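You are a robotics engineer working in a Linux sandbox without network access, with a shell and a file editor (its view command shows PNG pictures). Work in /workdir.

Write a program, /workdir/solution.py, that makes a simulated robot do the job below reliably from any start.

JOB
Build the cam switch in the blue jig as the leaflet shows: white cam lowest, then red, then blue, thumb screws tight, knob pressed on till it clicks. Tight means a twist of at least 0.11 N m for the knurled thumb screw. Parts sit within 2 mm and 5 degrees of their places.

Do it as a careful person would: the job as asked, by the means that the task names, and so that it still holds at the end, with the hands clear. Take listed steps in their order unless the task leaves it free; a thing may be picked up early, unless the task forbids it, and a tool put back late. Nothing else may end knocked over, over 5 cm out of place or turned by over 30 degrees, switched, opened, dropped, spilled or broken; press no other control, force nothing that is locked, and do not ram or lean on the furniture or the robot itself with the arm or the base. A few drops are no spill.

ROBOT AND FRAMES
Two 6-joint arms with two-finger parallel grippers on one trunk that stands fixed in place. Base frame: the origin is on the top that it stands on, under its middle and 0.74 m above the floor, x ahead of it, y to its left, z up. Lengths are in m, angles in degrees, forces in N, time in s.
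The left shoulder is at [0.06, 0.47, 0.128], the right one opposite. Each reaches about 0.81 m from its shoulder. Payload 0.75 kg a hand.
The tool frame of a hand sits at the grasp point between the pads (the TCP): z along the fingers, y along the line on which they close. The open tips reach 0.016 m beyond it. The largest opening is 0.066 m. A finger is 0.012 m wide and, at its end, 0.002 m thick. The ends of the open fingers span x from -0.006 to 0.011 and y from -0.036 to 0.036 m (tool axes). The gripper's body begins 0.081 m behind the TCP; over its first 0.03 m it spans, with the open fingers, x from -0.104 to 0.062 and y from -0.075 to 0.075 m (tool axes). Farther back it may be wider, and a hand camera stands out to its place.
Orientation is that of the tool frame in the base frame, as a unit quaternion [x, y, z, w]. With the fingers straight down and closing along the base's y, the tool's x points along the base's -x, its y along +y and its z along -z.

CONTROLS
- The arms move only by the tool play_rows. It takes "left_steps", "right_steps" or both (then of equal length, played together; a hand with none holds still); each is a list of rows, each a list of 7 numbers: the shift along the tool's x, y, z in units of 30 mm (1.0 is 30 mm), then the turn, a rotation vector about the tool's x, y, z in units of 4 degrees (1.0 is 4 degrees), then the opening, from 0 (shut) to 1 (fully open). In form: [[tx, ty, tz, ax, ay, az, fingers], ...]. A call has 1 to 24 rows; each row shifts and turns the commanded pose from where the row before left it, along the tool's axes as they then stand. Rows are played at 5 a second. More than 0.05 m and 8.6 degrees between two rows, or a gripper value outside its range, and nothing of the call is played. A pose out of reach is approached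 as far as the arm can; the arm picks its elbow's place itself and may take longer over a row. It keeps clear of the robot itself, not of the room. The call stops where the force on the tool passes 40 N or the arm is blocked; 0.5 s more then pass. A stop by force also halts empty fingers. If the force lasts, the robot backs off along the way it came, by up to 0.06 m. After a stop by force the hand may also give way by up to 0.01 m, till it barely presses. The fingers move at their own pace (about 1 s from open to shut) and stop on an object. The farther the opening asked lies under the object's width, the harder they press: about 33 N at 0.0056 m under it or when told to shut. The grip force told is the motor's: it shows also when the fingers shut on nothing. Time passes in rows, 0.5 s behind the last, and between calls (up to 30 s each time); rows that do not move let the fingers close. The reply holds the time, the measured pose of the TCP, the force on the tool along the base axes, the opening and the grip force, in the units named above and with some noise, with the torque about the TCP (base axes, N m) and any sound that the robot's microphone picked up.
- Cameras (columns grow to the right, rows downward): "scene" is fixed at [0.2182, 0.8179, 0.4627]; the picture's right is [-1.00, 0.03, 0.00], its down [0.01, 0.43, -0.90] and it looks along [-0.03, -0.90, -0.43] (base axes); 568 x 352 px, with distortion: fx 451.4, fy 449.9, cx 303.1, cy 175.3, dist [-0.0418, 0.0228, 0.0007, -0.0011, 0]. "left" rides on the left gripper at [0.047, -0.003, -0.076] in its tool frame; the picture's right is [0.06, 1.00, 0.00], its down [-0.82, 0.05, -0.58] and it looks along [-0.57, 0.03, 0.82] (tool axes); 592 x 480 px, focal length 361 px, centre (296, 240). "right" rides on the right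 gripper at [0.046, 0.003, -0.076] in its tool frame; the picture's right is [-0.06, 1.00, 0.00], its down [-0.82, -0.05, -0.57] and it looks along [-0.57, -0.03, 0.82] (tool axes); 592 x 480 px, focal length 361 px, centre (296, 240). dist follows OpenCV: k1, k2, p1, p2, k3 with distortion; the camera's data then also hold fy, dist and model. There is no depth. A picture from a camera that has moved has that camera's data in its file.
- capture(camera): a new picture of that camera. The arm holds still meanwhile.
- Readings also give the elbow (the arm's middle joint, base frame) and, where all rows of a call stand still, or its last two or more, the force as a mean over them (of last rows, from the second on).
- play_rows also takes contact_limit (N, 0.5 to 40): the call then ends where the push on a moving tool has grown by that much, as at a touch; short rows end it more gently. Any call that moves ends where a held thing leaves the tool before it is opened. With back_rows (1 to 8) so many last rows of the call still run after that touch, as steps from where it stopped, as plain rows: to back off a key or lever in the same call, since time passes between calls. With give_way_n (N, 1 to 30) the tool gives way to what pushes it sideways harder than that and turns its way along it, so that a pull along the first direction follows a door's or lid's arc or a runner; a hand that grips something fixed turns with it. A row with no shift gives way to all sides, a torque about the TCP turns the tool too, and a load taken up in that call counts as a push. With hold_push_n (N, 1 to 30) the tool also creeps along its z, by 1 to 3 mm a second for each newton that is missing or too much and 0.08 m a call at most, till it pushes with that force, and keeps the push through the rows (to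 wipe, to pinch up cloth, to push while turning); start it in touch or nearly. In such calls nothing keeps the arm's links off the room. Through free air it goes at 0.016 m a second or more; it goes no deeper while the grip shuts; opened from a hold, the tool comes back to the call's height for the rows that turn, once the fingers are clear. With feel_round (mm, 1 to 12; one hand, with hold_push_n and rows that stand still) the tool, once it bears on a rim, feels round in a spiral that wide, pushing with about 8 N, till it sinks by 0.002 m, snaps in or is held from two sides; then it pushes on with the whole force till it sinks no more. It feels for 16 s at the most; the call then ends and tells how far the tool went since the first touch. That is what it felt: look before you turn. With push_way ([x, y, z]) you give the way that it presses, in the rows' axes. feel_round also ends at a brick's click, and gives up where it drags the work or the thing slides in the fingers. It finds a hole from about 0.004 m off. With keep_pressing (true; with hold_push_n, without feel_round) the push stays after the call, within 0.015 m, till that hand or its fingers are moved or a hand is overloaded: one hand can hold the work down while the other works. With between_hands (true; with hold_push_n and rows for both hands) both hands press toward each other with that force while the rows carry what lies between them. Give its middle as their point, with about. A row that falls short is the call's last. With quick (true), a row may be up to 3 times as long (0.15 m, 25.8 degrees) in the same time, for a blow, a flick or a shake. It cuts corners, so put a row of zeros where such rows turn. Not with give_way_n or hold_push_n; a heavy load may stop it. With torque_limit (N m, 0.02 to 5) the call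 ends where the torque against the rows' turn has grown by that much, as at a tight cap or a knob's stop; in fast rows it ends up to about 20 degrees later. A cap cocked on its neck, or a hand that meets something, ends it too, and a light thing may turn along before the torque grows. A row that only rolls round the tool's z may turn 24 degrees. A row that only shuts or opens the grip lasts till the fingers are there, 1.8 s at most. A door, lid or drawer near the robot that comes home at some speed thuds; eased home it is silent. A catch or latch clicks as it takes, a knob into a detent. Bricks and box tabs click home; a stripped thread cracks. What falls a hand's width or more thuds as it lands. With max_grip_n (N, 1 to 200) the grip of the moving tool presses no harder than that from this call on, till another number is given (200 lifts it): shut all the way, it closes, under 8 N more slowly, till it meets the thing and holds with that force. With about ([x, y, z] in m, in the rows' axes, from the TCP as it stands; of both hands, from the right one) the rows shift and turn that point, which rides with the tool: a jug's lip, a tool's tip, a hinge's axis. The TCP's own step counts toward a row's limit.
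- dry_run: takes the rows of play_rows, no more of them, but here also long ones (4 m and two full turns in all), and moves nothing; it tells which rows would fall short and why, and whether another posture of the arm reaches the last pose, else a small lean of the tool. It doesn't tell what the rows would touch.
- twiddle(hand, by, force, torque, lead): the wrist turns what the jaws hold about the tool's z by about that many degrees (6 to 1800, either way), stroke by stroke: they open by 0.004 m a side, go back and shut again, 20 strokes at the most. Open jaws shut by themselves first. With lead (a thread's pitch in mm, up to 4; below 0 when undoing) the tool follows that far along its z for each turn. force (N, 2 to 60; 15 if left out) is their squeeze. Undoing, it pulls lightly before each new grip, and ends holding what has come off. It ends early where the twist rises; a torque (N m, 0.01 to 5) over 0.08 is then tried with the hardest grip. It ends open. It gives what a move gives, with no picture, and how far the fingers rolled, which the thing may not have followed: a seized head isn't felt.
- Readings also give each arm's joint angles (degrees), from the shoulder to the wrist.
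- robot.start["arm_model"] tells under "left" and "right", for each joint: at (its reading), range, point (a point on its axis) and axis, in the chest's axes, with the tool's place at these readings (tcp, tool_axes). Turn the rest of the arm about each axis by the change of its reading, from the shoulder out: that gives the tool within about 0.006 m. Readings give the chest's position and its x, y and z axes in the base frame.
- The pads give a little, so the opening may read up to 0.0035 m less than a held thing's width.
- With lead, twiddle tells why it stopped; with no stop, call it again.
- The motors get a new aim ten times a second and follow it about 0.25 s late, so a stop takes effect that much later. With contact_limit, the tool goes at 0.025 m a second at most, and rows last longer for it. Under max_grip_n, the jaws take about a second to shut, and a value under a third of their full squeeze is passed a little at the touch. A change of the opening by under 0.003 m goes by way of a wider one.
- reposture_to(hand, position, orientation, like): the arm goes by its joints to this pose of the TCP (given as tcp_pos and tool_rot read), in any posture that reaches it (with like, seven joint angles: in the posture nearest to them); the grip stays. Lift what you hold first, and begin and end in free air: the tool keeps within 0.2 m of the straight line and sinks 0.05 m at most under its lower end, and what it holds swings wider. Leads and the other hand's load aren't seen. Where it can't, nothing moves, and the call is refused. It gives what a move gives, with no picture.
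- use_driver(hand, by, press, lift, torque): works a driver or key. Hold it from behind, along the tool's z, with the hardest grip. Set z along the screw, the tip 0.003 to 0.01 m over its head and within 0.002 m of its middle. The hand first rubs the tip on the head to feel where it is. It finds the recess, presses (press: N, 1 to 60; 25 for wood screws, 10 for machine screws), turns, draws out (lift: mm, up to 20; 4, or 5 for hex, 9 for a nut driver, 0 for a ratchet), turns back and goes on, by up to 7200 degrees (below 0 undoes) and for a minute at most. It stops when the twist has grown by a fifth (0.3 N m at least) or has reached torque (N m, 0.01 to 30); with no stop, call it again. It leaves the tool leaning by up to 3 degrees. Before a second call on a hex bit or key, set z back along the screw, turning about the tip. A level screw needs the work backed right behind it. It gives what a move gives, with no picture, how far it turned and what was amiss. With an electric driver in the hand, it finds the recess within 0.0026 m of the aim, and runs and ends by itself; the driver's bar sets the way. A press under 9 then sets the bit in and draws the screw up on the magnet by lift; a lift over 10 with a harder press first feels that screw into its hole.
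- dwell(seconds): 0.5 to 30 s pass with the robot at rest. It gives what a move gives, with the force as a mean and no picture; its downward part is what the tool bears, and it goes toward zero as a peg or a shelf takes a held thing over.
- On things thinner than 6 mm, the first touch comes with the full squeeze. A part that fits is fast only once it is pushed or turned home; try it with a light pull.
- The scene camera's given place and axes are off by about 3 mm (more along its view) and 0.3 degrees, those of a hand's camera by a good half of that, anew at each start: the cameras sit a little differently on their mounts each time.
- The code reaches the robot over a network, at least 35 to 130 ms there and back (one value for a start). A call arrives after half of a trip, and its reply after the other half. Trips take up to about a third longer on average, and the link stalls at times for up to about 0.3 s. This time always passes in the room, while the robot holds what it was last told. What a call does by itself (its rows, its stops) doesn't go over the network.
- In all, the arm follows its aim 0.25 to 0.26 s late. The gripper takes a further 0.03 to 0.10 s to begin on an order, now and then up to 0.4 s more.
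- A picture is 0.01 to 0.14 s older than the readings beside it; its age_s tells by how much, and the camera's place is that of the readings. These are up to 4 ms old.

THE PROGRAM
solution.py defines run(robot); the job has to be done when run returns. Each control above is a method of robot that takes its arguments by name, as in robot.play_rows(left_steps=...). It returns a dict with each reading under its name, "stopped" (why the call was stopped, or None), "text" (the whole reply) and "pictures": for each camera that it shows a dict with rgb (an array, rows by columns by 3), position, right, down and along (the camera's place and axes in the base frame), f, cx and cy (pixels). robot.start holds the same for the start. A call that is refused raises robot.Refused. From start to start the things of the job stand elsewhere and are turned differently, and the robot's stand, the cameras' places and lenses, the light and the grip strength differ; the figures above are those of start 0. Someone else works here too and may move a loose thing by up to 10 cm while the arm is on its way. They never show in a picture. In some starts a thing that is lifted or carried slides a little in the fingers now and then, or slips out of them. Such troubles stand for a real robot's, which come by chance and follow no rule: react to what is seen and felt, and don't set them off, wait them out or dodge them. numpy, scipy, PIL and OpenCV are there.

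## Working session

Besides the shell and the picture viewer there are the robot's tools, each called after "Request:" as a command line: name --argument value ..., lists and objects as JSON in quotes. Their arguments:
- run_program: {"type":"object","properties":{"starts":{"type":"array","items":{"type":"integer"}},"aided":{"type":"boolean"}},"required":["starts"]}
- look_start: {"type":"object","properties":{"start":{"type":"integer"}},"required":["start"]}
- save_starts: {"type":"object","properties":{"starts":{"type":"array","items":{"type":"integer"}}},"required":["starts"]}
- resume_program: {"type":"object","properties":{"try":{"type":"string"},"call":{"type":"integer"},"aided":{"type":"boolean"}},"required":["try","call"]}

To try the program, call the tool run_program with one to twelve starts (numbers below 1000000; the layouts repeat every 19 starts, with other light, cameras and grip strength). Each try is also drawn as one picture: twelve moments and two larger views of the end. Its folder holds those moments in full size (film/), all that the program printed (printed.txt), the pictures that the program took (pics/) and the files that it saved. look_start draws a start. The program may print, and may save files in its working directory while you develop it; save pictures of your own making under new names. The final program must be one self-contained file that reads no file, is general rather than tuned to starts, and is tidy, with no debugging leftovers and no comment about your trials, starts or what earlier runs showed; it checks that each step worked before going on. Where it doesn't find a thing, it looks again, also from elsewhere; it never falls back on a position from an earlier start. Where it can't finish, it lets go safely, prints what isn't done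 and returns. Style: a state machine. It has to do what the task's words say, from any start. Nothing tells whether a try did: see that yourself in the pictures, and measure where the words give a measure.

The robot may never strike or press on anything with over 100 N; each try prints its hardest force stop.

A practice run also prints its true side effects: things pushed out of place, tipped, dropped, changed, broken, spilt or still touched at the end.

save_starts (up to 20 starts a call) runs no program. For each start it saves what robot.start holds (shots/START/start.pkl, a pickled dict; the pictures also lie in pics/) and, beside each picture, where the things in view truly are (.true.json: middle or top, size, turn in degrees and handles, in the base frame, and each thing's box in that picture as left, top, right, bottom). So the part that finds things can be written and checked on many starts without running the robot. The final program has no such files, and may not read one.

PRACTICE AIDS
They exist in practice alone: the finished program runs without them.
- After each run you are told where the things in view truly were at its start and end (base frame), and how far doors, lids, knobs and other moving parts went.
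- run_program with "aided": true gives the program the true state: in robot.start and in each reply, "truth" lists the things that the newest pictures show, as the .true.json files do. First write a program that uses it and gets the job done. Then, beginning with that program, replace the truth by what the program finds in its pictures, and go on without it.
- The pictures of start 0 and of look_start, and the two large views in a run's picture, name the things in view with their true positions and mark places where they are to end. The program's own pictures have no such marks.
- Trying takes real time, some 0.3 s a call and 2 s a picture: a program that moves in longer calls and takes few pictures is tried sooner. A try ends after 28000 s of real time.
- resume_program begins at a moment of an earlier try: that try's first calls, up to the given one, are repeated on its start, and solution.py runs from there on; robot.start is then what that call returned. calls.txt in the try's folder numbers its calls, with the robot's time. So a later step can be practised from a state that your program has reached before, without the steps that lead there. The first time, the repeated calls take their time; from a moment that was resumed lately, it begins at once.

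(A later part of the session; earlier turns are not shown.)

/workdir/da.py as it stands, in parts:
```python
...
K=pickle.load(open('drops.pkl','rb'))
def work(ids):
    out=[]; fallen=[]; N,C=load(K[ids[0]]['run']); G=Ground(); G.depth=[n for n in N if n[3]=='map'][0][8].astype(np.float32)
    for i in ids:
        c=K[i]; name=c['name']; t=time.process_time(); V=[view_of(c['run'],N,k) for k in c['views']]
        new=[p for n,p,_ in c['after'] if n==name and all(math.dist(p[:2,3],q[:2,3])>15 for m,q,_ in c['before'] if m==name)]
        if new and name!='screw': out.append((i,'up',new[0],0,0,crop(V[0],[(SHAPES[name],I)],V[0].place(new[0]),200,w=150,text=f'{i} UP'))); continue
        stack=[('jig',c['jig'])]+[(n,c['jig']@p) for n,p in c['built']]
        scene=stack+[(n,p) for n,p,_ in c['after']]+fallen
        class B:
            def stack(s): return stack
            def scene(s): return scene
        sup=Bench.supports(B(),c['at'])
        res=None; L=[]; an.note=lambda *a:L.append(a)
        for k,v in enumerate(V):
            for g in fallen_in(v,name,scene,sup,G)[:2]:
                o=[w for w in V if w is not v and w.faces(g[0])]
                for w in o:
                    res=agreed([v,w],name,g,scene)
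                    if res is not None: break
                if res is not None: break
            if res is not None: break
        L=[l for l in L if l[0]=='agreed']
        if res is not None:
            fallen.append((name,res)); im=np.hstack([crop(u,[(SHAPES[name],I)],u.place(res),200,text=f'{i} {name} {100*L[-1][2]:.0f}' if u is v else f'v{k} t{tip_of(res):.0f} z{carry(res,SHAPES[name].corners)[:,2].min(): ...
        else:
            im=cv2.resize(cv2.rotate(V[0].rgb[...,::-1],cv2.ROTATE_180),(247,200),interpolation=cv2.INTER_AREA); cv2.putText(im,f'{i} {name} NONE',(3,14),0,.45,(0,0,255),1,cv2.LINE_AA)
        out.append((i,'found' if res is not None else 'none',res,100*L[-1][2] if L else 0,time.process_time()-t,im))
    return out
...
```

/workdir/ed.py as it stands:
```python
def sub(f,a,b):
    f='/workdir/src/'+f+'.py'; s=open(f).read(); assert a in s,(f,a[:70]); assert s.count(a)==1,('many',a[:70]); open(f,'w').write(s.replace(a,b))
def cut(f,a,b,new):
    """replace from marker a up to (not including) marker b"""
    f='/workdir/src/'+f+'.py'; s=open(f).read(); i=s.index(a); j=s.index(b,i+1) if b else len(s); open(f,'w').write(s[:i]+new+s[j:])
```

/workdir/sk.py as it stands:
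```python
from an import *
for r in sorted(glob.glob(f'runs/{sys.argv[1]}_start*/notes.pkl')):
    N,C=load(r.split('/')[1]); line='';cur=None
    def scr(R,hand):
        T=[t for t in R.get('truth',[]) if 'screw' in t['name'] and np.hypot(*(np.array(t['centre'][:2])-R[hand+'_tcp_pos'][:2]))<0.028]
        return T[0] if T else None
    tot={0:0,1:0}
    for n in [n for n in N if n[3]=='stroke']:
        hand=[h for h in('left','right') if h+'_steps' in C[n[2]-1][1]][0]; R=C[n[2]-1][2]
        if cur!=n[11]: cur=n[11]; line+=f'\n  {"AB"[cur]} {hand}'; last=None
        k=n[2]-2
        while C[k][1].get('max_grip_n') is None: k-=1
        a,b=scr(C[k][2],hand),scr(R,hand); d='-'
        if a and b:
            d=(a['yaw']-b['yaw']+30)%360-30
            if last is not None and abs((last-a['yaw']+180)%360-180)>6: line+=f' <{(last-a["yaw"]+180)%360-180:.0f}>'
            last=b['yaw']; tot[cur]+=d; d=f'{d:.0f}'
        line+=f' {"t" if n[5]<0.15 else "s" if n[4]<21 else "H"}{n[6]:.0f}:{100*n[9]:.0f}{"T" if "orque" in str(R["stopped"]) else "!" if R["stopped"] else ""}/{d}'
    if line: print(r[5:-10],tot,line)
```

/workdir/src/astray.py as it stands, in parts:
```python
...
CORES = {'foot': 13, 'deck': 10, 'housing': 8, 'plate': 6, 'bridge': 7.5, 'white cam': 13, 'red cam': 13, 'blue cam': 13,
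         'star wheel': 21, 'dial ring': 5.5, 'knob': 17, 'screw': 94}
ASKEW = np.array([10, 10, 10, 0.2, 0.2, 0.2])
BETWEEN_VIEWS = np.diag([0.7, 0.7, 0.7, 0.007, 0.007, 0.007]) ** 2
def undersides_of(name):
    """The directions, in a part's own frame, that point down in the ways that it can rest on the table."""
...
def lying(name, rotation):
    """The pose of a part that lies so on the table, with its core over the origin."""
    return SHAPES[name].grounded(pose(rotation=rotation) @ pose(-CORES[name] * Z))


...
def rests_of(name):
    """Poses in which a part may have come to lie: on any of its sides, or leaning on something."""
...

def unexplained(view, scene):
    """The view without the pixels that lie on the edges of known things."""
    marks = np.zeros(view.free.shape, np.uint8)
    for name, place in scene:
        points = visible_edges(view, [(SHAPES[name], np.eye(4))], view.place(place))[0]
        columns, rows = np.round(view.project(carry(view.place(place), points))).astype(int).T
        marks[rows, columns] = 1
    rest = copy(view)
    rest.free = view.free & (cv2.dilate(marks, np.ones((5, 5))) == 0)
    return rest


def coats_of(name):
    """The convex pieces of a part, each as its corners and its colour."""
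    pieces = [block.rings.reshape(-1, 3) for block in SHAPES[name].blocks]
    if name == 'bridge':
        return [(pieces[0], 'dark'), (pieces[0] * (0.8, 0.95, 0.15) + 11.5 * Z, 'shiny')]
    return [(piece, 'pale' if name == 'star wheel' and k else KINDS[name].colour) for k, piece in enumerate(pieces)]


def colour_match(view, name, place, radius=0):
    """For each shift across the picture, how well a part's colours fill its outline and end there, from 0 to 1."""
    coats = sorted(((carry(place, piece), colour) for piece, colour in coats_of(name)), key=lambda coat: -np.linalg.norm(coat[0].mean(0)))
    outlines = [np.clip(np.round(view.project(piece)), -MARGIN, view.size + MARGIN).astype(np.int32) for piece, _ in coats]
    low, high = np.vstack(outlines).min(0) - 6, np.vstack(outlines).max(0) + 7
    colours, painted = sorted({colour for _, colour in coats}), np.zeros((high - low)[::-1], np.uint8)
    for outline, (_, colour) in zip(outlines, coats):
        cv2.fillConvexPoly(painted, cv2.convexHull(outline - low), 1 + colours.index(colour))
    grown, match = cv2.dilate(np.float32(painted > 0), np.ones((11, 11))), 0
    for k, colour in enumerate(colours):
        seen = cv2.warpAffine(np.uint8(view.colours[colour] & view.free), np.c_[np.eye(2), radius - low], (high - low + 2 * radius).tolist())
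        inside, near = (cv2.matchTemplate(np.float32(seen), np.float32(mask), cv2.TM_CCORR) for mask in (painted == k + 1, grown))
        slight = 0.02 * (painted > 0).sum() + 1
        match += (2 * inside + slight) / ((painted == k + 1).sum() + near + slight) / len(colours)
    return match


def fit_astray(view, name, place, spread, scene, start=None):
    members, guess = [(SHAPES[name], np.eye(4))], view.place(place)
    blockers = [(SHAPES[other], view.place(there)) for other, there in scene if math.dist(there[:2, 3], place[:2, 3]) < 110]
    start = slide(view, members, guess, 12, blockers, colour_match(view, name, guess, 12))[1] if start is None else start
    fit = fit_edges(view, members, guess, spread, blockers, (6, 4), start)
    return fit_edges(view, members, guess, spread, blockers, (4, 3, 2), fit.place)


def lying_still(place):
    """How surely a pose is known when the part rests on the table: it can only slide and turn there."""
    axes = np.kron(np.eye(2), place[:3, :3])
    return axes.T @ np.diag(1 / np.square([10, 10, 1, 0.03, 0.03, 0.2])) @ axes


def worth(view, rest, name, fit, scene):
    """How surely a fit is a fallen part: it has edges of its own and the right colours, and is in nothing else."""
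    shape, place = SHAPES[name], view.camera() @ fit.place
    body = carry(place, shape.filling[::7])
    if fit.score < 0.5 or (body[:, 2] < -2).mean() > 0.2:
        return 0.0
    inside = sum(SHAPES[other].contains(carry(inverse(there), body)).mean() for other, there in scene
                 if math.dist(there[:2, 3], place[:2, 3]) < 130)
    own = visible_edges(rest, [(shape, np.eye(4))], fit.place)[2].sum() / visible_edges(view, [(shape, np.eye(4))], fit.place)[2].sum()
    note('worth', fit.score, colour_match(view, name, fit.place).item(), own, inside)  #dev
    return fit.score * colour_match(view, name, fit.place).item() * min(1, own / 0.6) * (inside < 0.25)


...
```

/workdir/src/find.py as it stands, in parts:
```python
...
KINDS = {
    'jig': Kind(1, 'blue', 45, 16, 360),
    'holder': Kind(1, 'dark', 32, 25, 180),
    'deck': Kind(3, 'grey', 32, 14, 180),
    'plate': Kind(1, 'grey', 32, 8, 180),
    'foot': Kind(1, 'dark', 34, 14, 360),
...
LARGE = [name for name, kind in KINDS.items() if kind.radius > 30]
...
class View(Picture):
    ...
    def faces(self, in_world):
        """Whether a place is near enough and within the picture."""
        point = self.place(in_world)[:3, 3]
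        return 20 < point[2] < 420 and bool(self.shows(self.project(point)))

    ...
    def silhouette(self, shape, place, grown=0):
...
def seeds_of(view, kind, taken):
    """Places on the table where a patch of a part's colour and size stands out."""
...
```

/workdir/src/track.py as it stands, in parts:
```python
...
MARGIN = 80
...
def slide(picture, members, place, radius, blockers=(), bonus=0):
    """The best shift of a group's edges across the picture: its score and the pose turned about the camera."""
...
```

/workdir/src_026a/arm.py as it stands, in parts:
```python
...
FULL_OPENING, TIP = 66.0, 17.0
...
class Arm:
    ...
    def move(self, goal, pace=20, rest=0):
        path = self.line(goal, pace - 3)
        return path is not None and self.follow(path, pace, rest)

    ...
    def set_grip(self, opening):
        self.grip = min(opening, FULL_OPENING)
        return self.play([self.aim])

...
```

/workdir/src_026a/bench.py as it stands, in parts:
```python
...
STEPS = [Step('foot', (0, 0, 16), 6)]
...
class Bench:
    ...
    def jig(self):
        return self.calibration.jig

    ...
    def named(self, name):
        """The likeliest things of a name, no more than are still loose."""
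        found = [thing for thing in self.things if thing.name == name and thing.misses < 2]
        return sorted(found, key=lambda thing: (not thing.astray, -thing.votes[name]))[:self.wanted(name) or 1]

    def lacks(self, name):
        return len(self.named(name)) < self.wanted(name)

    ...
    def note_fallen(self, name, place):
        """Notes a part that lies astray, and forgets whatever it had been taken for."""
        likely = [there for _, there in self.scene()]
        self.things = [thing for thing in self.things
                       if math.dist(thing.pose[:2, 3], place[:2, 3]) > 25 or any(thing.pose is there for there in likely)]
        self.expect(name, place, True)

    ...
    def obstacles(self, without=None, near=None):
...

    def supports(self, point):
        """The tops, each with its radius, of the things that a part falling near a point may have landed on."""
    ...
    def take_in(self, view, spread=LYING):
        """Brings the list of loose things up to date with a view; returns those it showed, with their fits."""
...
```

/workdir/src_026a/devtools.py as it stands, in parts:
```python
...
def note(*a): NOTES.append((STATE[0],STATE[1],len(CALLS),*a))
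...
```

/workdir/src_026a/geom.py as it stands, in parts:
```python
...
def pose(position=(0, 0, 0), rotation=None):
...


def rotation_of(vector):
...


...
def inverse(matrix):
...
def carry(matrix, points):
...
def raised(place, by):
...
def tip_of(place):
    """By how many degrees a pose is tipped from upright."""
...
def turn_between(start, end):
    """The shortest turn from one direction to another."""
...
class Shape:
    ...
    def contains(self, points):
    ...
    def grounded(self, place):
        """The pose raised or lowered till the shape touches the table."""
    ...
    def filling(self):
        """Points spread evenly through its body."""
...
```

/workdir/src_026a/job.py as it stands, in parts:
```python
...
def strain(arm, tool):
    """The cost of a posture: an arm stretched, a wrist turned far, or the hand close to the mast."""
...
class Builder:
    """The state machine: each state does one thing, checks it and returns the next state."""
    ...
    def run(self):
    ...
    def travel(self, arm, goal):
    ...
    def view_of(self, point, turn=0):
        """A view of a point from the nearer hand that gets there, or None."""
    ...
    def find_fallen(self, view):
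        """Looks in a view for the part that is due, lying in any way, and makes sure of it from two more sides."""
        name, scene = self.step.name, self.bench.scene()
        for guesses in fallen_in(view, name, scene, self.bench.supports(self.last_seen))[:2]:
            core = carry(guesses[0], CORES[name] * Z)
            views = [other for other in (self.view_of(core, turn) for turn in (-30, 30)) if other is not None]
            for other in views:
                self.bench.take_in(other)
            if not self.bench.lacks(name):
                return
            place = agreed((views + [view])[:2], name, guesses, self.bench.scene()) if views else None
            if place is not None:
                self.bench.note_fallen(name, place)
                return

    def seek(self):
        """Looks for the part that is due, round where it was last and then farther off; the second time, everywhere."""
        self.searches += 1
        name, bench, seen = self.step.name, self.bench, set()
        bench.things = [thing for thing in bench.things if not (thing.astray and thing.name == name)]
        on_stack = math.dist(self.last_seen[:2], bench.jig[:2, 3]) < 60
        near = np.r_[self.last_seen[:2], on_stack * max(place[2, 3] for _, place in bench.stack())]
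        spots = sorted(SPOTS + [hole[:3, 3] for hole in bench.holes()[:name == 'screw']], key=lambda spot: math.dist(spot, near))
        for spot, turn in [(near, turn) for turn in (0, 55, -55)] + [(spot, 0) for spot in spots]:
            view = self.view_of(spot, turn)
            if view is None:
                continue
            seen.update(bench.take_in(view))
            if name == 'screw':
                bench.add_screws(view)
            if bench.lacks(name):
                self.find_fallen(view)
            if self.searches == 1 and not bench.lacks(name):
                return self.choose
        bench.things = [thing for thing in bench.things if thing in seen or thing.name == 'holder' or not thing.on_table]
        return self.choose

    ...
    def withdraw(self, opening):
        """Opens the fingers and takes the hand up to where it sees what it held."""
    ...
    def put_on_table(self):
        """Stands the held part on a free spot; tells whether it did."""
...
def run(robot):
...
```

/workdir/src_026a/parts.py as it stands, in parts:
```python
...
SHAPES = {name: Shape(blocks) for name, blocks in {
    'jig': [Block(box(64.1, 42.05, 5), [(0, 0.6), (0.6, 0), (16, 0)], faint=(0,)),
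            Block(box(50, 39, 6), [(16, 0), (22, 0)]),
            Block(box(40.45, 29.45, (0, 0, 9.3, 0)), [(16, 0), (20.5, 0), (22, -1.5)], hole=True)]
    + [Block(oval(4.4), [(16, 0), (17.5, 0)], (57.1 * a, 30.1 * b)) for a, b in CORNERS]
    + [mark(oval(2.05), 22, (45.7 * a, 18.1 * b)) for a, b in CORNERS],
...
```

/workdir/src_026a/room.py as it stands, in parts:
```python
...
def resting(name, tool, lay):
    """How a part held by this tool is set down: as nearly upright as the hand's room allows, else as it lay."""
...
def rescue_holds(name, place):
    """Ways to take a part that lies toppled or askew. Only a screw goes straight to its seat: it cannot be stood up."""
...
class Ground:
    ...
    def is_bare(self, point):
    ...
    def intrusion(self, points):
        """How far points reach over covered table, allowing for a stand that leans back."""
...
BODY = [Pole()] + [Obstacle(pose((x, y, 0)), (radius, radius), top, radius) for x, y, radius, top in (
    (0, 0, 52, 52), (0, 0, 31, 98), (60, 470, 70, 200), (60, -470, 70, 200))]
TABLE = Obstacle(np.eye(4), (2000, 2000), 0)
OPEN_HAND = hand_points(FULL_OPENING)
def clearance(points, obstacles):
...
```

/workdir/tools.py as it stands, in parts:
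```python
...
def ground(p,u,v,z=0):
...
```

View /workdir/v/a.png

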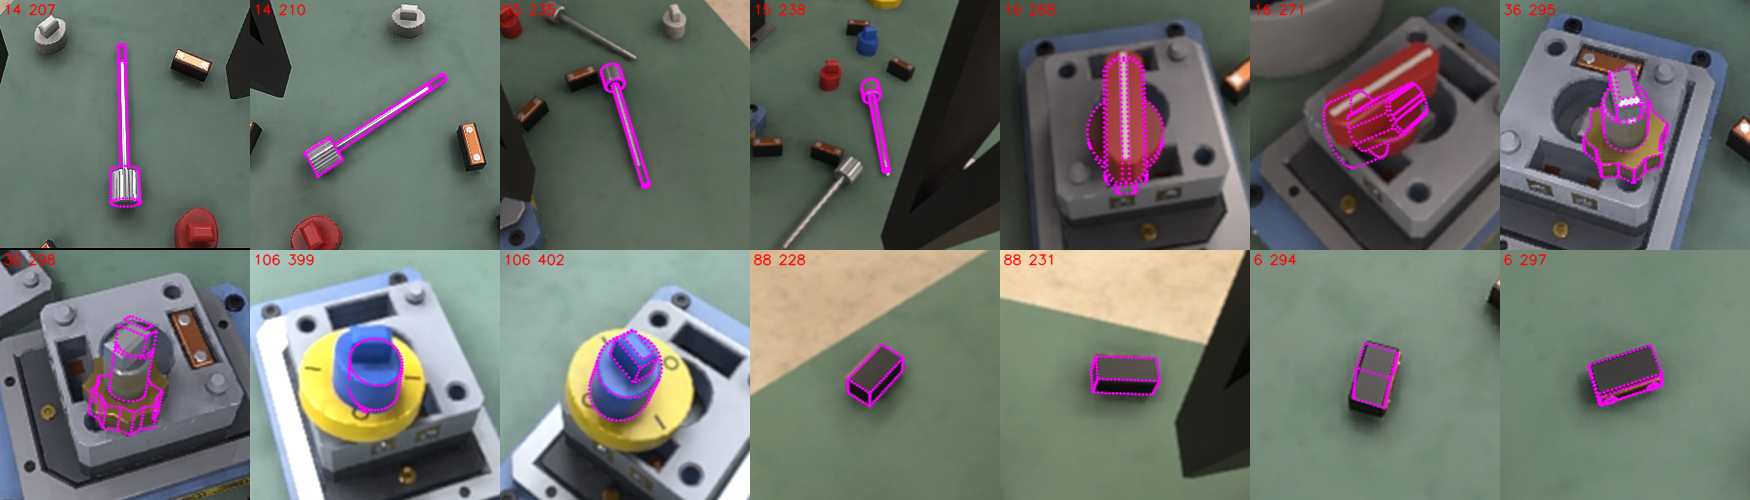

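```bash
cd /workdir && export OMP_NUM_THREADS=1 && python - <<'E'
from ed import *
cut('astray','def unexplained','def coats_of','')
s=open('src/astray.py').read()
a=s.index('def worth')
s=s[:a]+'''def worth(view, name, fit, scene):
    """How surely a fit is a fallen part: it has the edges and the colours, and is in nothing else."""
    place = view.camera() @ fit.place
    body = carry(place, SHAPES[name].filling[::7])
    inside = sum(SHAPES[other].contains(carry(inverse(there), body)).mean() for other, there in scene
                 if math.dist(there[:2, 3], place[:2, 3]) < 130)
    if fit.score < 0.35 or inside > 0.25 or (body[:, 2] < -2).mean() > 0.2:
        return 0.0
    return fit.score * colour_match(view, name, fit.place).item() ** 2


def guesses_at(view, name, spot, radius, scene):
    """The likeliest poses, each with its worth, of a part that lies within a radius of a spot."""
    members, camera, found = [(SHAPES[name], np.eye(4))], view.camera(), []
    reach = min(int(radius * view.focal / view.place(spot)[2, 3]) + 2, MARGIN)
    rests = [view.place(spot @ place) for place in rests_of(name)] if view.faces(spot) else []
    tries = [(*slide(view, members, rest, reach, (), 2 * colour_match(view, name, rest, reach)), rest) for rest in rests]
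    for _, start, rest in sorted(tries, key=lambda tried: -tried[0])[:10]:
        place = pose((camera @ start)[:3, 3], (camera @ rest)[:3, :3])
        if spot[2, 3] or name in LARGE:
            fit = fit_astray(view, name, place, ASKEW, scene, start)
        else:
            fit = fit_astray(view, name, SHAPES[name].grounded(place), lying_still(place), scene, start)
        found.append((worth(view, name, fit, scene), camera @ fit.place))
    return sorted((entry for entry in found if entry[0] > 0.2), key=lambda entry: -entry[0])


def fallen_in(view, name, scene, supports, ground):
    """The spots, on the table or on one of the supports, where a view seems to show a part; the likeliest first."""
    kind, found = KINDS[name], []
    taken = np.any([view.silhouette(SHAPES[other], view.place(there), 2) for other, there in scene], 0)
    seeds = [pose((*seed, 0)) for seed in seeds_of(view, kind, taken) if ground.intrusion(np.r_[seed, 0][None]) < 15]
    for spot, radius in [(seed, 0.8 * kind.radius) for seed in seeds[:5]] + supports:
        found += [(value, pose((*carry(place, CORES[name] * Z)[:2], spot[2, 3])))
                  for value, place in guesses_at(view, name, spot, radius, scene)[:1]]
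    return [spot for _, spot in sorted(found, key=lambda entry: -entry[0])]


def agreed(views, name, spot, scene):
    """The pose of a part near a spot that two views both bear out, or None."""
    found = [(0.0, None)]
    for first, second in (views, views[::-1]):
        for _, place in guesses_at(first, name, spot, 18, scene)[:6]:
            spread, values = lying_still(place) if carry(place, SHAPES[name].corners)[:, 2].min() < 2 else ASKEW, []
            for view in (first, second, first, second):
                fit = fit_astray(view, name, place, spread, scene)
                place, spread = view.camera() @ fit.place, np.linalg.inv(4 * np.linalg.inv(fit.information) + BETWEEN_VIEWS)
                values.append(worth(view, name, fit, scene))
            found.append((math.sqrt(values[-1] * values[-2]), place))
    value, place = max(found, key=lambda entry: entry[0])
    note('agreed', name, value, place)  #dev
    return place if value > 0.3 else None
'''
open('src/astray.py','w').write(s)
cut('job','        for guesses in fallen_in','    def seek','''        for spot in fallen_in(view, name, scene, self.bench.supports(self.last_seen), self.bench.ground)[:2]:
            views = [other for other in (self.view_of(spot[:3, 3], turn) for turn in (-30, 30)) if other is not None]
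            for other in views:
                self.bench.take_in(other)
            if not self.bench.lacks(name):
                return
            place = agreed((views + [view])[:2], name, spot, self.bench.scene()) if views else None
            if place is not None:
                self.bench.note_fallen(name, place)
                return

''')
s=open('da.py').read()
s=s.replace("w.faces(g[0])","w.faces(g)").replace("scene=stack+[(n,p) for n,p,_ in c['after']]+fallen","""scene=stack+fallen
        for m in KINDS:
            cnt=KINDS[m].count-sum(n==m for n,_ in stack)-sum(K[j]['name']==m and K[j]['run']==c['run'] and not UP(K[j]) for j in range(i+1))
            scene+=[(n,p) for n,p,_ in sorted((a for a in c['after'] if a[0]==m),key=lambda a:-a[2][m])[:max(cnt,0)]]""").replace("def work","""def UP(c): return c['name']!='screw' and [p for n,p,_ in c['after'] if n==c['name'] and all(math.dist(p[:2,3],q[:2,3])>15 for m,q,_ in c['before'] if m==n)]
def work""")
open('da.py','w').write(s)
E
grep -n "copy" src/*.py | head; time python da.py > da.out 2>&1; cat da.out
```

```text
src/arm.py:177:        joints = joints.copy()
src/devtools.py:6:    view.number=len(CALLS); note('view',arm.hand,view.joints,view.mount,arm.opening(),arm.model.errors.copy(),view.focal)
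src/devtools.py:13:        note('map',b.bench.jig,[(t.name,t.pose,dict(t.votes)) for t in b.bench.things],list(b.bench.built),[(a.model.errors.copy(),a.lags.copy(),a.mount) for a in b.arms],b.bench.ground.depth.astype(np.float16) if not b.bench.built else None)
src/devtools.py:17:            arms=[(a.model.errors.copy(),a.lags.copy(),a.mount,a.aim,a.sure_of_aim,a.grip) for a in b.arms],ground=(np.packbits(g.green),np.packbits(g.covered))))
src/geom.py:3:from copy import copy
Still running in the background as job /tmp/bash_jobs.1000/6de21baf259d (pid 31172).
```

```bash
cd /workdir && export OMP_NUM_THREADS=1 && sed -i '/^from copy import copy$/d' src/geom.py && cat > _b.py <<'E'
from an import *
import time
for name in CORES:
    if name in('red cam','blue cam','housing'): continue
    for down in undersides_of(name):
        p=pose((200,100,0))@lying(name,rotation_of(turn_between(down,-Z))); t=time.time()
        H=sorted(rescue_holds(name,p),key=lambda h:h.cost)
        def d(h):
            pk=p@h.taking; r=resting(name,h.taking,p)
            return f"c{h.cost+100:.0f} w{h.span:.0f} tilt{np.degrees(np.arcsin(pk[2,0])):.0f} ->{'SEAT' if not h.makeshift else round(tip_of(r))}"
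        print(name,f'tip{tip_of(p):.0f}',down.round(1),len(H),f'{time.time()-t:.1f}s',' | '.join(d(h) for h in H[:3]))
E
python _b.py
```

```text
foot tip0 [ 0. -0. -1.] 16 0.0s c0 w58 tilt0 ->0 | c0 w58 tilt0 ->0 | c2 w58 tilt15 ->0
foot tip161 [0.1 0.3 0.9] 0 0.0s 
foot tip90 [-0.  1.  0.] 0 0.0s 
deck tip0 [-0.  0. -1.] 32 0.0s c0 w58 tilt0 ->0 | c0 w58 tilt0 ->0 | c0 w58 tilt0 ->0
deck tip180 [0. 0. 1.] 48 0.3s c43 w58 tilt35 ->80 | c43 w58 tilt35 ->80 | c43 w58 tilt35 ->80
deck tip90 [ 1. -0. -0.] 32 0.1s c4 w58 tilt35 ->1 | c7 w58 tilt25 ->9 | c10 w58 tilt15 ->18
deck tip90 [ 0. -1. -0.] 32 0.1s c4 w58 tilt35 ->1 | c7 w58 tilt25 ->9 | c10 w58 tilt15 ->18
deck tip90 [-0.7 -0.7  0. ] 0 0.0s 
deck tip90 [-0.7  0.7  0. ] 0 0.0s 
plate tip0 [-0.  0. -1.] 32 0.0s c0 w58 tilt0 ->0 | c0 w58 tilt0 ->0 | c0 w58 tilt0 ->0
plate tip180 [-0.  0.  1.] 48 0.2s c45 w58 tilt35 ->82 | c45 w58 tilt35 ->82 | c45 w58 tilt35 ->82
plate tip90 [-1. -0. -0.] 32 0.1s c6 w58 tilt35 ->5 | c8 w58 tilt25 ->11 | c11 w58 tilt15 ->19
plate tip90 [-0.  1. -0.] 32 0.1s c6 w58 tilt35 ->5 | c8 w58 tilt25 ->11 | c11 w58 tilt15 ->19
plate tip90 [-0.7  0.7 -0. ] 0 0.0s 
plate tip90 [0.7 0.7 0. ] 0 0.0s 
bridge tip90 [-1.  0.  0.] 96 0.5s c5 w24 tilt35 ->4 | c8 w24 tilt25 ->12 | c12 w24 tilt15 ->21
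bridge tip0 [ 0.  0. -1.] 96 0.1s c0 w10 tilt0 ->0 | c0 w10 tilt0 ->0 | c0 w24 tilt0 ->0
bridge tip180 [-0.  0.  1.] 144 0.7s c48 w10 tilt35 ->89 | c48 w10 tilt35 ->89 | c53 w10 tilt25 ->101
bridge tip90 [ 0. -1.  0.] 96 0.4s c5 w10 tilt35 ->3 | c8 w10 tilt25 ->11 | c12 w10 tilt15 ->20
white cam tip0 [ 0.  0. -1.] 288 0.2s c0 w24 tilt0 ->0 | c0 w24 tilt0 ->0 | c0 w23 tilt0 ->0
white cam tip90 [0.1 1.  0. ] 82 0.4s c4 w24 tilt35 ->0 | c7 w24 tilt35 ->0 | c7 w24 tilt25 ->9
white cam tip90 [ 0.5 -0.8 -0. ] 96 0.3s c4 w23 tilt35 ->0 | c5 w23 tilt35 ->0 | c7 w23 tilt25 ->9
white cam tip90 [-0.7 -0.7 -0. ] 70 0.3s c4 w22 tilt35 ->0 | c7 w22 tilt25 ->9 | c10 w22 tilt15 ->18
white cam tip90 [ 1.  -0.2  0. ] 98 0.4s c4 w20 tilt35 ->0 | c7 w20 tilt25 ->9 | c8 w20 tilt34 ->0
white cam tip180 [-0. -0.  1.] 336 1.7s c48 w20 tilt35 ->89 | c48 w20 tilt35 ->89 | c49 w24 tilt35 ->92
star wheel tip105 [ 0.4 -0.9  0.3] 66 0.3s c8 w25 tilt35 ->9 | c12 w25 tilt25 ->19 | c16 w25 tilt15 ->28
star wheel tip105 [0.4 0.9 0.3] 66 0.2s c8 w25 tilt35 ->9 | c12 w25 tilt25 ->19 | c16 w25 tilt15 ->28
star wheel tip102 [ 0.9 -0.4  0.2] 72 0.4s c7 w25 tilt35 ->7 | c10 w25 tilt25 ->15 | c11 w27 tilt35 ->7
star wheel tip102 [-0.9 -0.4  0.2] 72 0.4s c7 w25 tilt35 ->7 | c10 w25 tilt25 ->15 | c11 w27 tilt35 ->7
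star wheel tip0 [ 0.  0. -1.] 288 0.2s c0 w28 tilt0 ->0 | c0 w28 tilt0 ->0 | c0 w27 tilt0 ->0
star wheel tip180 [-0. -0.  1.] 336 1.7s c48 w28 tilt35 ->89 | c48 w27 tilt35 ->89 | c48 w27 tilt35 ->89
dial ring tip180 [-0.  0.  1.] 336 1.6s c47 w41 tilt35 ->87 | c47 w41 tilt35 ->87 | c47 w41 tilt35 ->87
dial ring tip0 [-0.  0. -1.] 288 0.1s c0 w41 tilt0 ->0 | c0 w41 tilt0 ->0 | c0 w41 tilt0 ->0
dial ring tip90 [ 1.  -0.1  0. ] 96 0.5s c7 w41 tilt35 ->7 | c8 w41 tilt25 ->12 | c11 w41 tilt35 ->7
dial ring tip90 [-0.4 -0.9  0. ] 96 0.4s c7 w41 tilt35 ->7 | c8 w41 tilt25 ->12 | c11 w41 tilt35 ->7
dial ring tip90 [ 0.6 -0.8 -0. ] 96 0.4s c7 w41 tilt35 ->7 | c8 w41 tilt25 ->12 | c11 w41 tilt35 ->7
knob tip112 [-0.9  0.   0.4] 96 0.4s c13 w40 tilt35 ->18 | c16 w40 tilt25 ->28 | c20 w40 tilt15 ->37
knob tip0 [ 0.  0. -1.] 96 0.0s c0 w25 tilt0 ->0 | c0 w25 tilt0 ->0 | c0 w40 tilt0 ->0
knob tip180 [-0.  0.  1.] 144 0.8s c47 w25 tilt35 ->87 | c47 w25 tilt35 ->87 | c48 w40 tilt35 ->89
knob tip59 [ 0.3 -0.8 -0.5] 96 0.2s c10 w25 tilt-0 ->0 | c10 w25 tilt-0 ->1 | c11 w25 tilt14 ->0
knob tip59 [-0.3 -0.8 -0.5] 96 0.2s c10 w25 tilt-0 ->0 | c10 w25 tilt-0 ->1 | c11 w25 tilt14 ->0
knob tip90 [-0.  1. -0.] 96 0.3s c4 w25 tilt35 ->0 | c6 w25 tilt25 ->7 | c10 w25 tilt15 ->16
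screw tip87 [ 0.8 -0.6 -0.1] 48 0.1s c4 w15 tilt-42 ->SEAT | c5 w15 tilt-48 ->SEAT | c43 w15 tilt0 ->87
screw tip87 [-0.1 -1.  -0.1] 48 0.1s c4 w15 tilt-42 ->SEAT | c5 w15 tilt-48 ->SEAT | c43 w15 tilt0 ->87
screw tip87 [ 1.   0.1 -0.1] 48 0.0s c4 w15 tilt-42 ->SEAT | c5 w15 tilt-48 ->SEAT | c43 w15 tilt-0 ->87
screw tip180 [ 0. -0.  1.] 48 0.3s c90 w15 tilt0 ->180 | c90 w15 tilt0 ->180 | c92 w15 tilt15 ->180
screw tip0 [-0.  0. -1.] 0 0.0s 
```

```bash
cd /workdir && cat da.out
```

```text
housing  4p:77(6,179) 18p:59(4,-0) 37p:45(3,-1) 48p:77(6,151) 76p:61 86p:61(6,154) 97p:64(2,-0) 116p:65(5,0)
bridge  6t:59(5,-4) 7t:44(6,6) 10s:58 11t:44(2,5) 12t:36(2,85) 21s:53 22t:43(3,10) 26t:34 30p:43(76,70) 35p:47(5,8) 39p:30(5,3) 40t:51(9,12) 44t:43(3,-3) 52s:39 53t:36(233,-6) 55p:45(1,5) 71p:44(5,3) 72t:48(5,14) 74s:41(4,-3) 81t:36(288,-87) 84p:48(4,-7) 88p:41(6,86) 95p:60(3,6) 98t:49(5,1) 107t:47(5,5) 114t:45(5,1) 115t:45(6,4) 119t:54(2,80) 123s:39
white cam  33t:75 43t:69(2,-0) 82t:-- 93t:68 117s:54
red cam  1t:65(6,1) 73t:69(4,0) 91s:72 100t:74(5,1) 112s:-- 125t:70(2,-1)
blue cam  47s:80 63s:67 65p:80(4,0) 94t:73(3,1) 106s:64(14,158) 127t:78
star wheel  0t:30(5,1) 36s:34 69s:-- 80s:37 96s:39 99t:61(5,-0) 109t:64(7,0) 120p:42(2,1)
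dial ring  57p:-- 101s:51 128s:--
knob  9t:79 16s:62 23t:67 41s:69 46t:-- 58s:-- 70t:81 85s:71 90t:74 103p:70 110t:42
screw  3t:58 5s:44 14t:55 15t:39 27p:63 31s:58 32p:41 38t:61 42t:48 50t:36 56t:39 60t:-- 66p:-- 67p:37 75t:48 77p:50 87p:59 89p:55 102t:45 104t:38 108t:38 113t:53 118t:34 122t:45
time 31.02250761919001 110.05670574199996
```

View /workdir/v/d0.png

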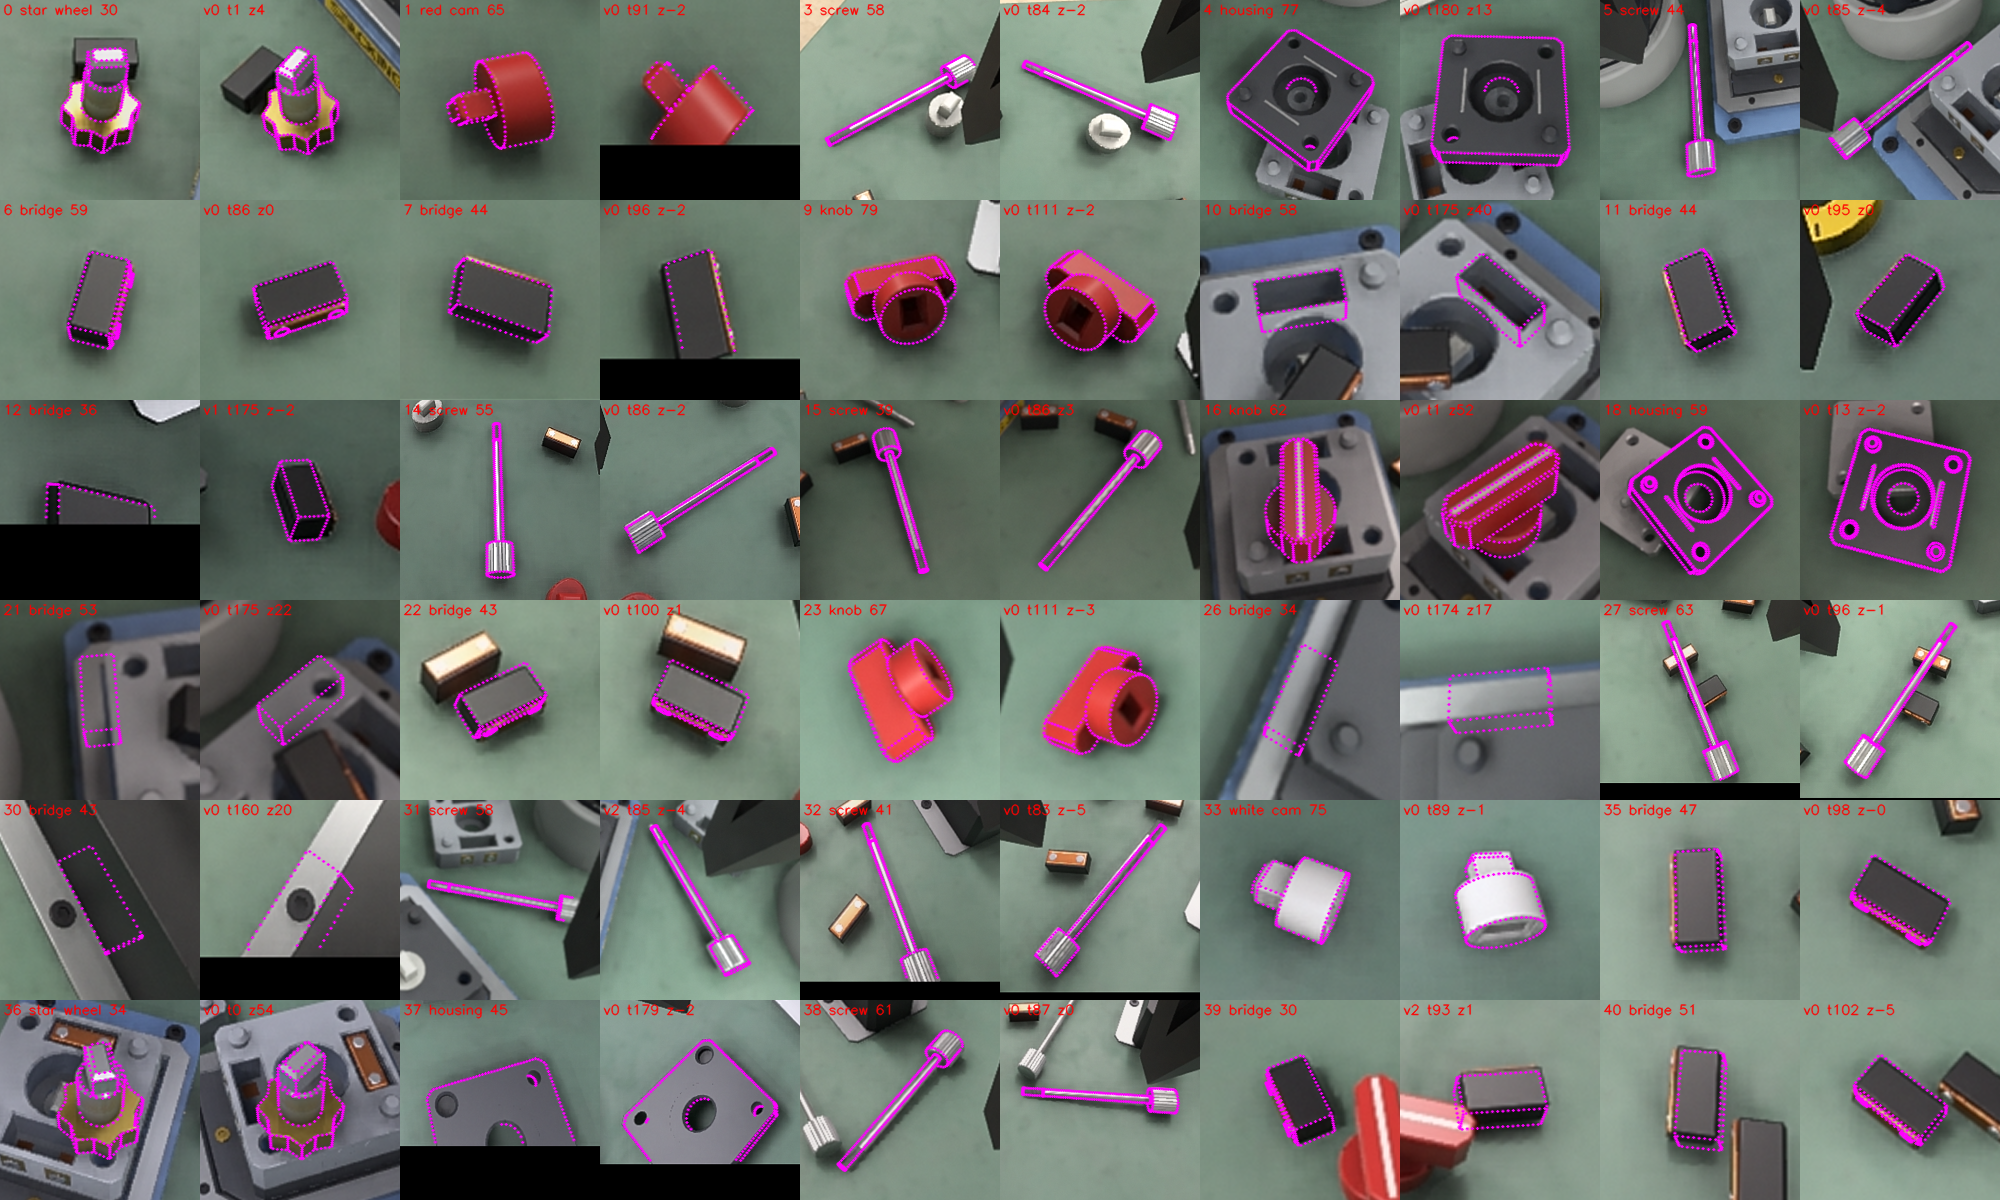

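```bash
cd /workdir && export OMP_NUM_THREADS=1 && python - <<'E'
from ed import *
sub('astray',"match += (2 * inside + slight) /","match += (2 * inside + 0.45 * slight) /")
sub('astray',"""    if fit.score < 0.35 or inside > 0.25 or (body[:, 2] < -2).mean() > 0.2:
        return 0.0
    return fit.score * colour_match(view, name, fit.place).item() ** 2
""","""    colours = colour_match(view, name, fit.place).item() ** 2
    if fit.score * colours < 0.25 or inside > 0.25 or (body[:, 2] < -2).mean() > 0.2:
        return 0.0
    return (fit.score - 0.25) * colours * fit.count ** 0.7
""")
sub('astray',"for entry in found if entry[0] > 0.2)","for entry in found if entry[0])")
sub('astray',"""    return place if value > 0.3 else None
""","""    return place
""")
s=open('da.py').read().replace('100*L','L'); open('da.py','w').write(s)
E
time python da.py 4 48 86 10 12 21 26 30 52 53 81 88 119 123 74 106 39 36 118 2>&1 | tail
```

```text
housing  4p:44(4,-1) 48p:40(3,-0) 86p:34(2,0)
bridge  10s:8 12t:10(139,9) 21s:-- 26t:9 30p:-- 39p:-- 52s:7 53t:-- 74s:6(4,-3) 81t:8(288,-87) 88p:-- 119t:4(2,82) 123s:8
blue cam  106s:14(4,1)
star wheel  36s:11
screw  118t:7
time 43.28320776110527 98.01190393
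real	7m4.921s
user	13m41.088s
sys	0m2.590s
```

View /workdir/v/d0.png

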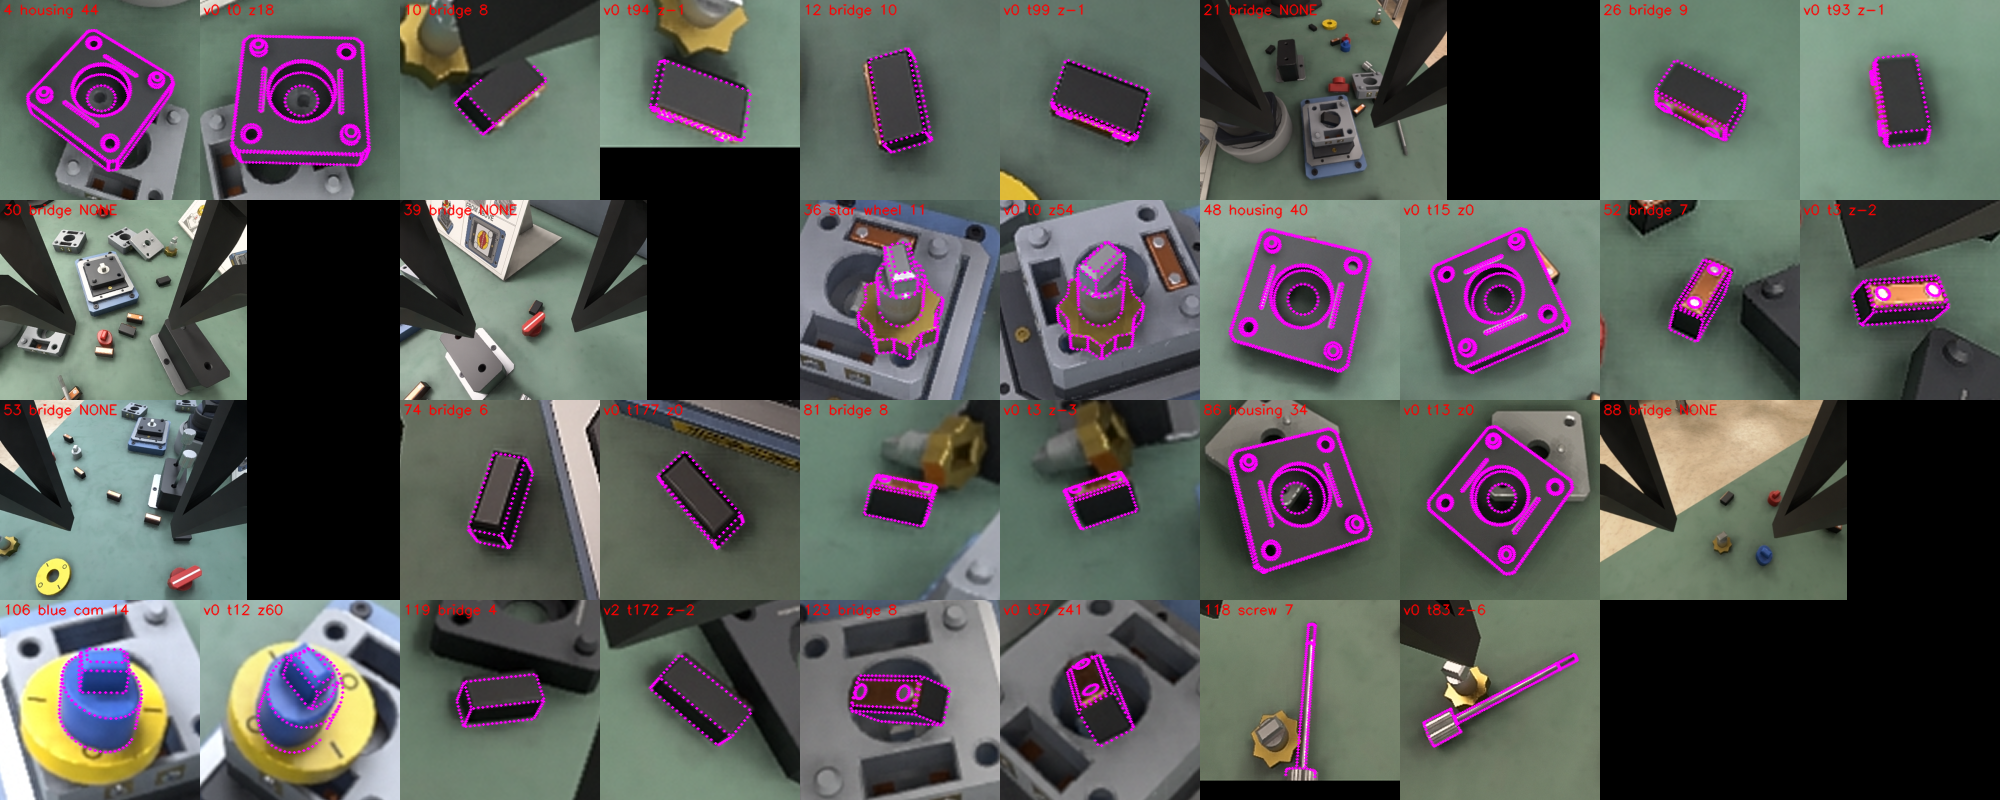

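```bash
cd /workdir && export OMP_NUM_THREADS=1 && python - <<'E'
from ed import *
sub('astray',"if fit.score * colours < 0.25 or","if fit.score * colours < (0.17 if body[:, 2].min() < 5 else 0.25) or")
s=open('sk.py').read().replace("while C[k][1].get('max_grip_n') is None: k-=1","while not any(a.endswith('_steps') for a in C[k][1]): k-=1"); open('sk.py','w').write(s)
E
cat > rescx.py <<'E'
def practice_drop(self,mode):
    arm,B,R,name=self.plan.arm,self.bench,self.rng,self.step.name
    for k in range(80):
        if mode=='part':
            t=R.choice([t for t in B.things if t.name not in('holder','screw')]); p=t.pose[:3,3]+np.r_[R.uniform(-22,22,2),R.uniform(35,50)]
        else:
            p=np.array([R.uniform(90,270),R.uniform(-240,240),R.uniform(22,45)*(name!='screw')+12])
            if not B.ground.is_bare(p) or clearance(p[None]*(1,1,0),B.obstacles()+BODY)<35: continue
        a=R.uniform(0,6.3); tip=rotation_of(np.array([np.cos(a),np.sin(a),0])*(R.uniform(0.8,1.2) if mode=='table' and name!='screw' else R.uniform(0.1,0.2)))
        tool=pose(p,tip@rotation_of(Z*R.uniform(0,6.3)))@inverse(self.held)
        pts=carry(tool,OPEN_HAND)
        if strain(arm,tool)<15 and clearance(pts,B.obstacles()+[TABLE])>14 and B.ground.intrusion(pts)<1 and self.travel(arm,tool): break
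    else: return False
    note('DROP',name,mode,(arm.tool()@self.held)[:3,3]); arm.set_grip(66); arm.move(raised(arm.tool(),30),15,2); return True
class Rescuer(Builder):
    forced=None; todo=None; dropped=False; out=[]
    @property
    def step(self): return self.forced or STEPS[0]
    def next(self,how):
        if self.forced: note('RESULT',self.forced.name,how); self.out.append(f'{self.forced.name}:{how}/{self.attempts}')
        if not self.todo: print(*self.out); return self.finish
        name=self.todo.pop(0); self.forced=[s for s in STEPS if s.name==name][0]; self.dropped=False; self.attempts=self.searches=0; self.failed=[]
        return self.choose
    def choose(self):
        if self.todo is None:
            R=self.rng=np.random.default_rng(int(abs(self.bench.jig[1,3])*1000))
            self.todo=['bridge',str(R.choice(['white cam','red cam','blue cam','star wheel','knob','deck','plate','housing'])),'screw']
            return self.next('')
        n=self.forced.name
        if self.dropped and n!='screw' and not self.bench.lacks(n) and not any(t.astray for t in self.bench.named(n)): return self.next('up')
        if self.attempts>6: return self.next('many')
        return Builder.choose(self)
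    def bring(self):
        if self.dropped:
            how='held' if self.plan.thing.astray else 'other'; self.put_on_table(); return self.next(how)
        if not practice_drop(self,'part' if self.step.name in LARGE else 'table'): self.put_on_table(); return self.next('nodrop')
        self.dropped=True; self.attempts=0
        return self.mend
    def give_up(self):
        if self.held is not None and not self.put_on_table(): self.withdraw(FULL_OPENING)
        return self.next('FAIL') if self.todo is not None else self.finish
def _run(robot): Rescuer(robot).run()
E
python build.py 99 "$(cat rescx.py)"
```

```text
2444 lines
```

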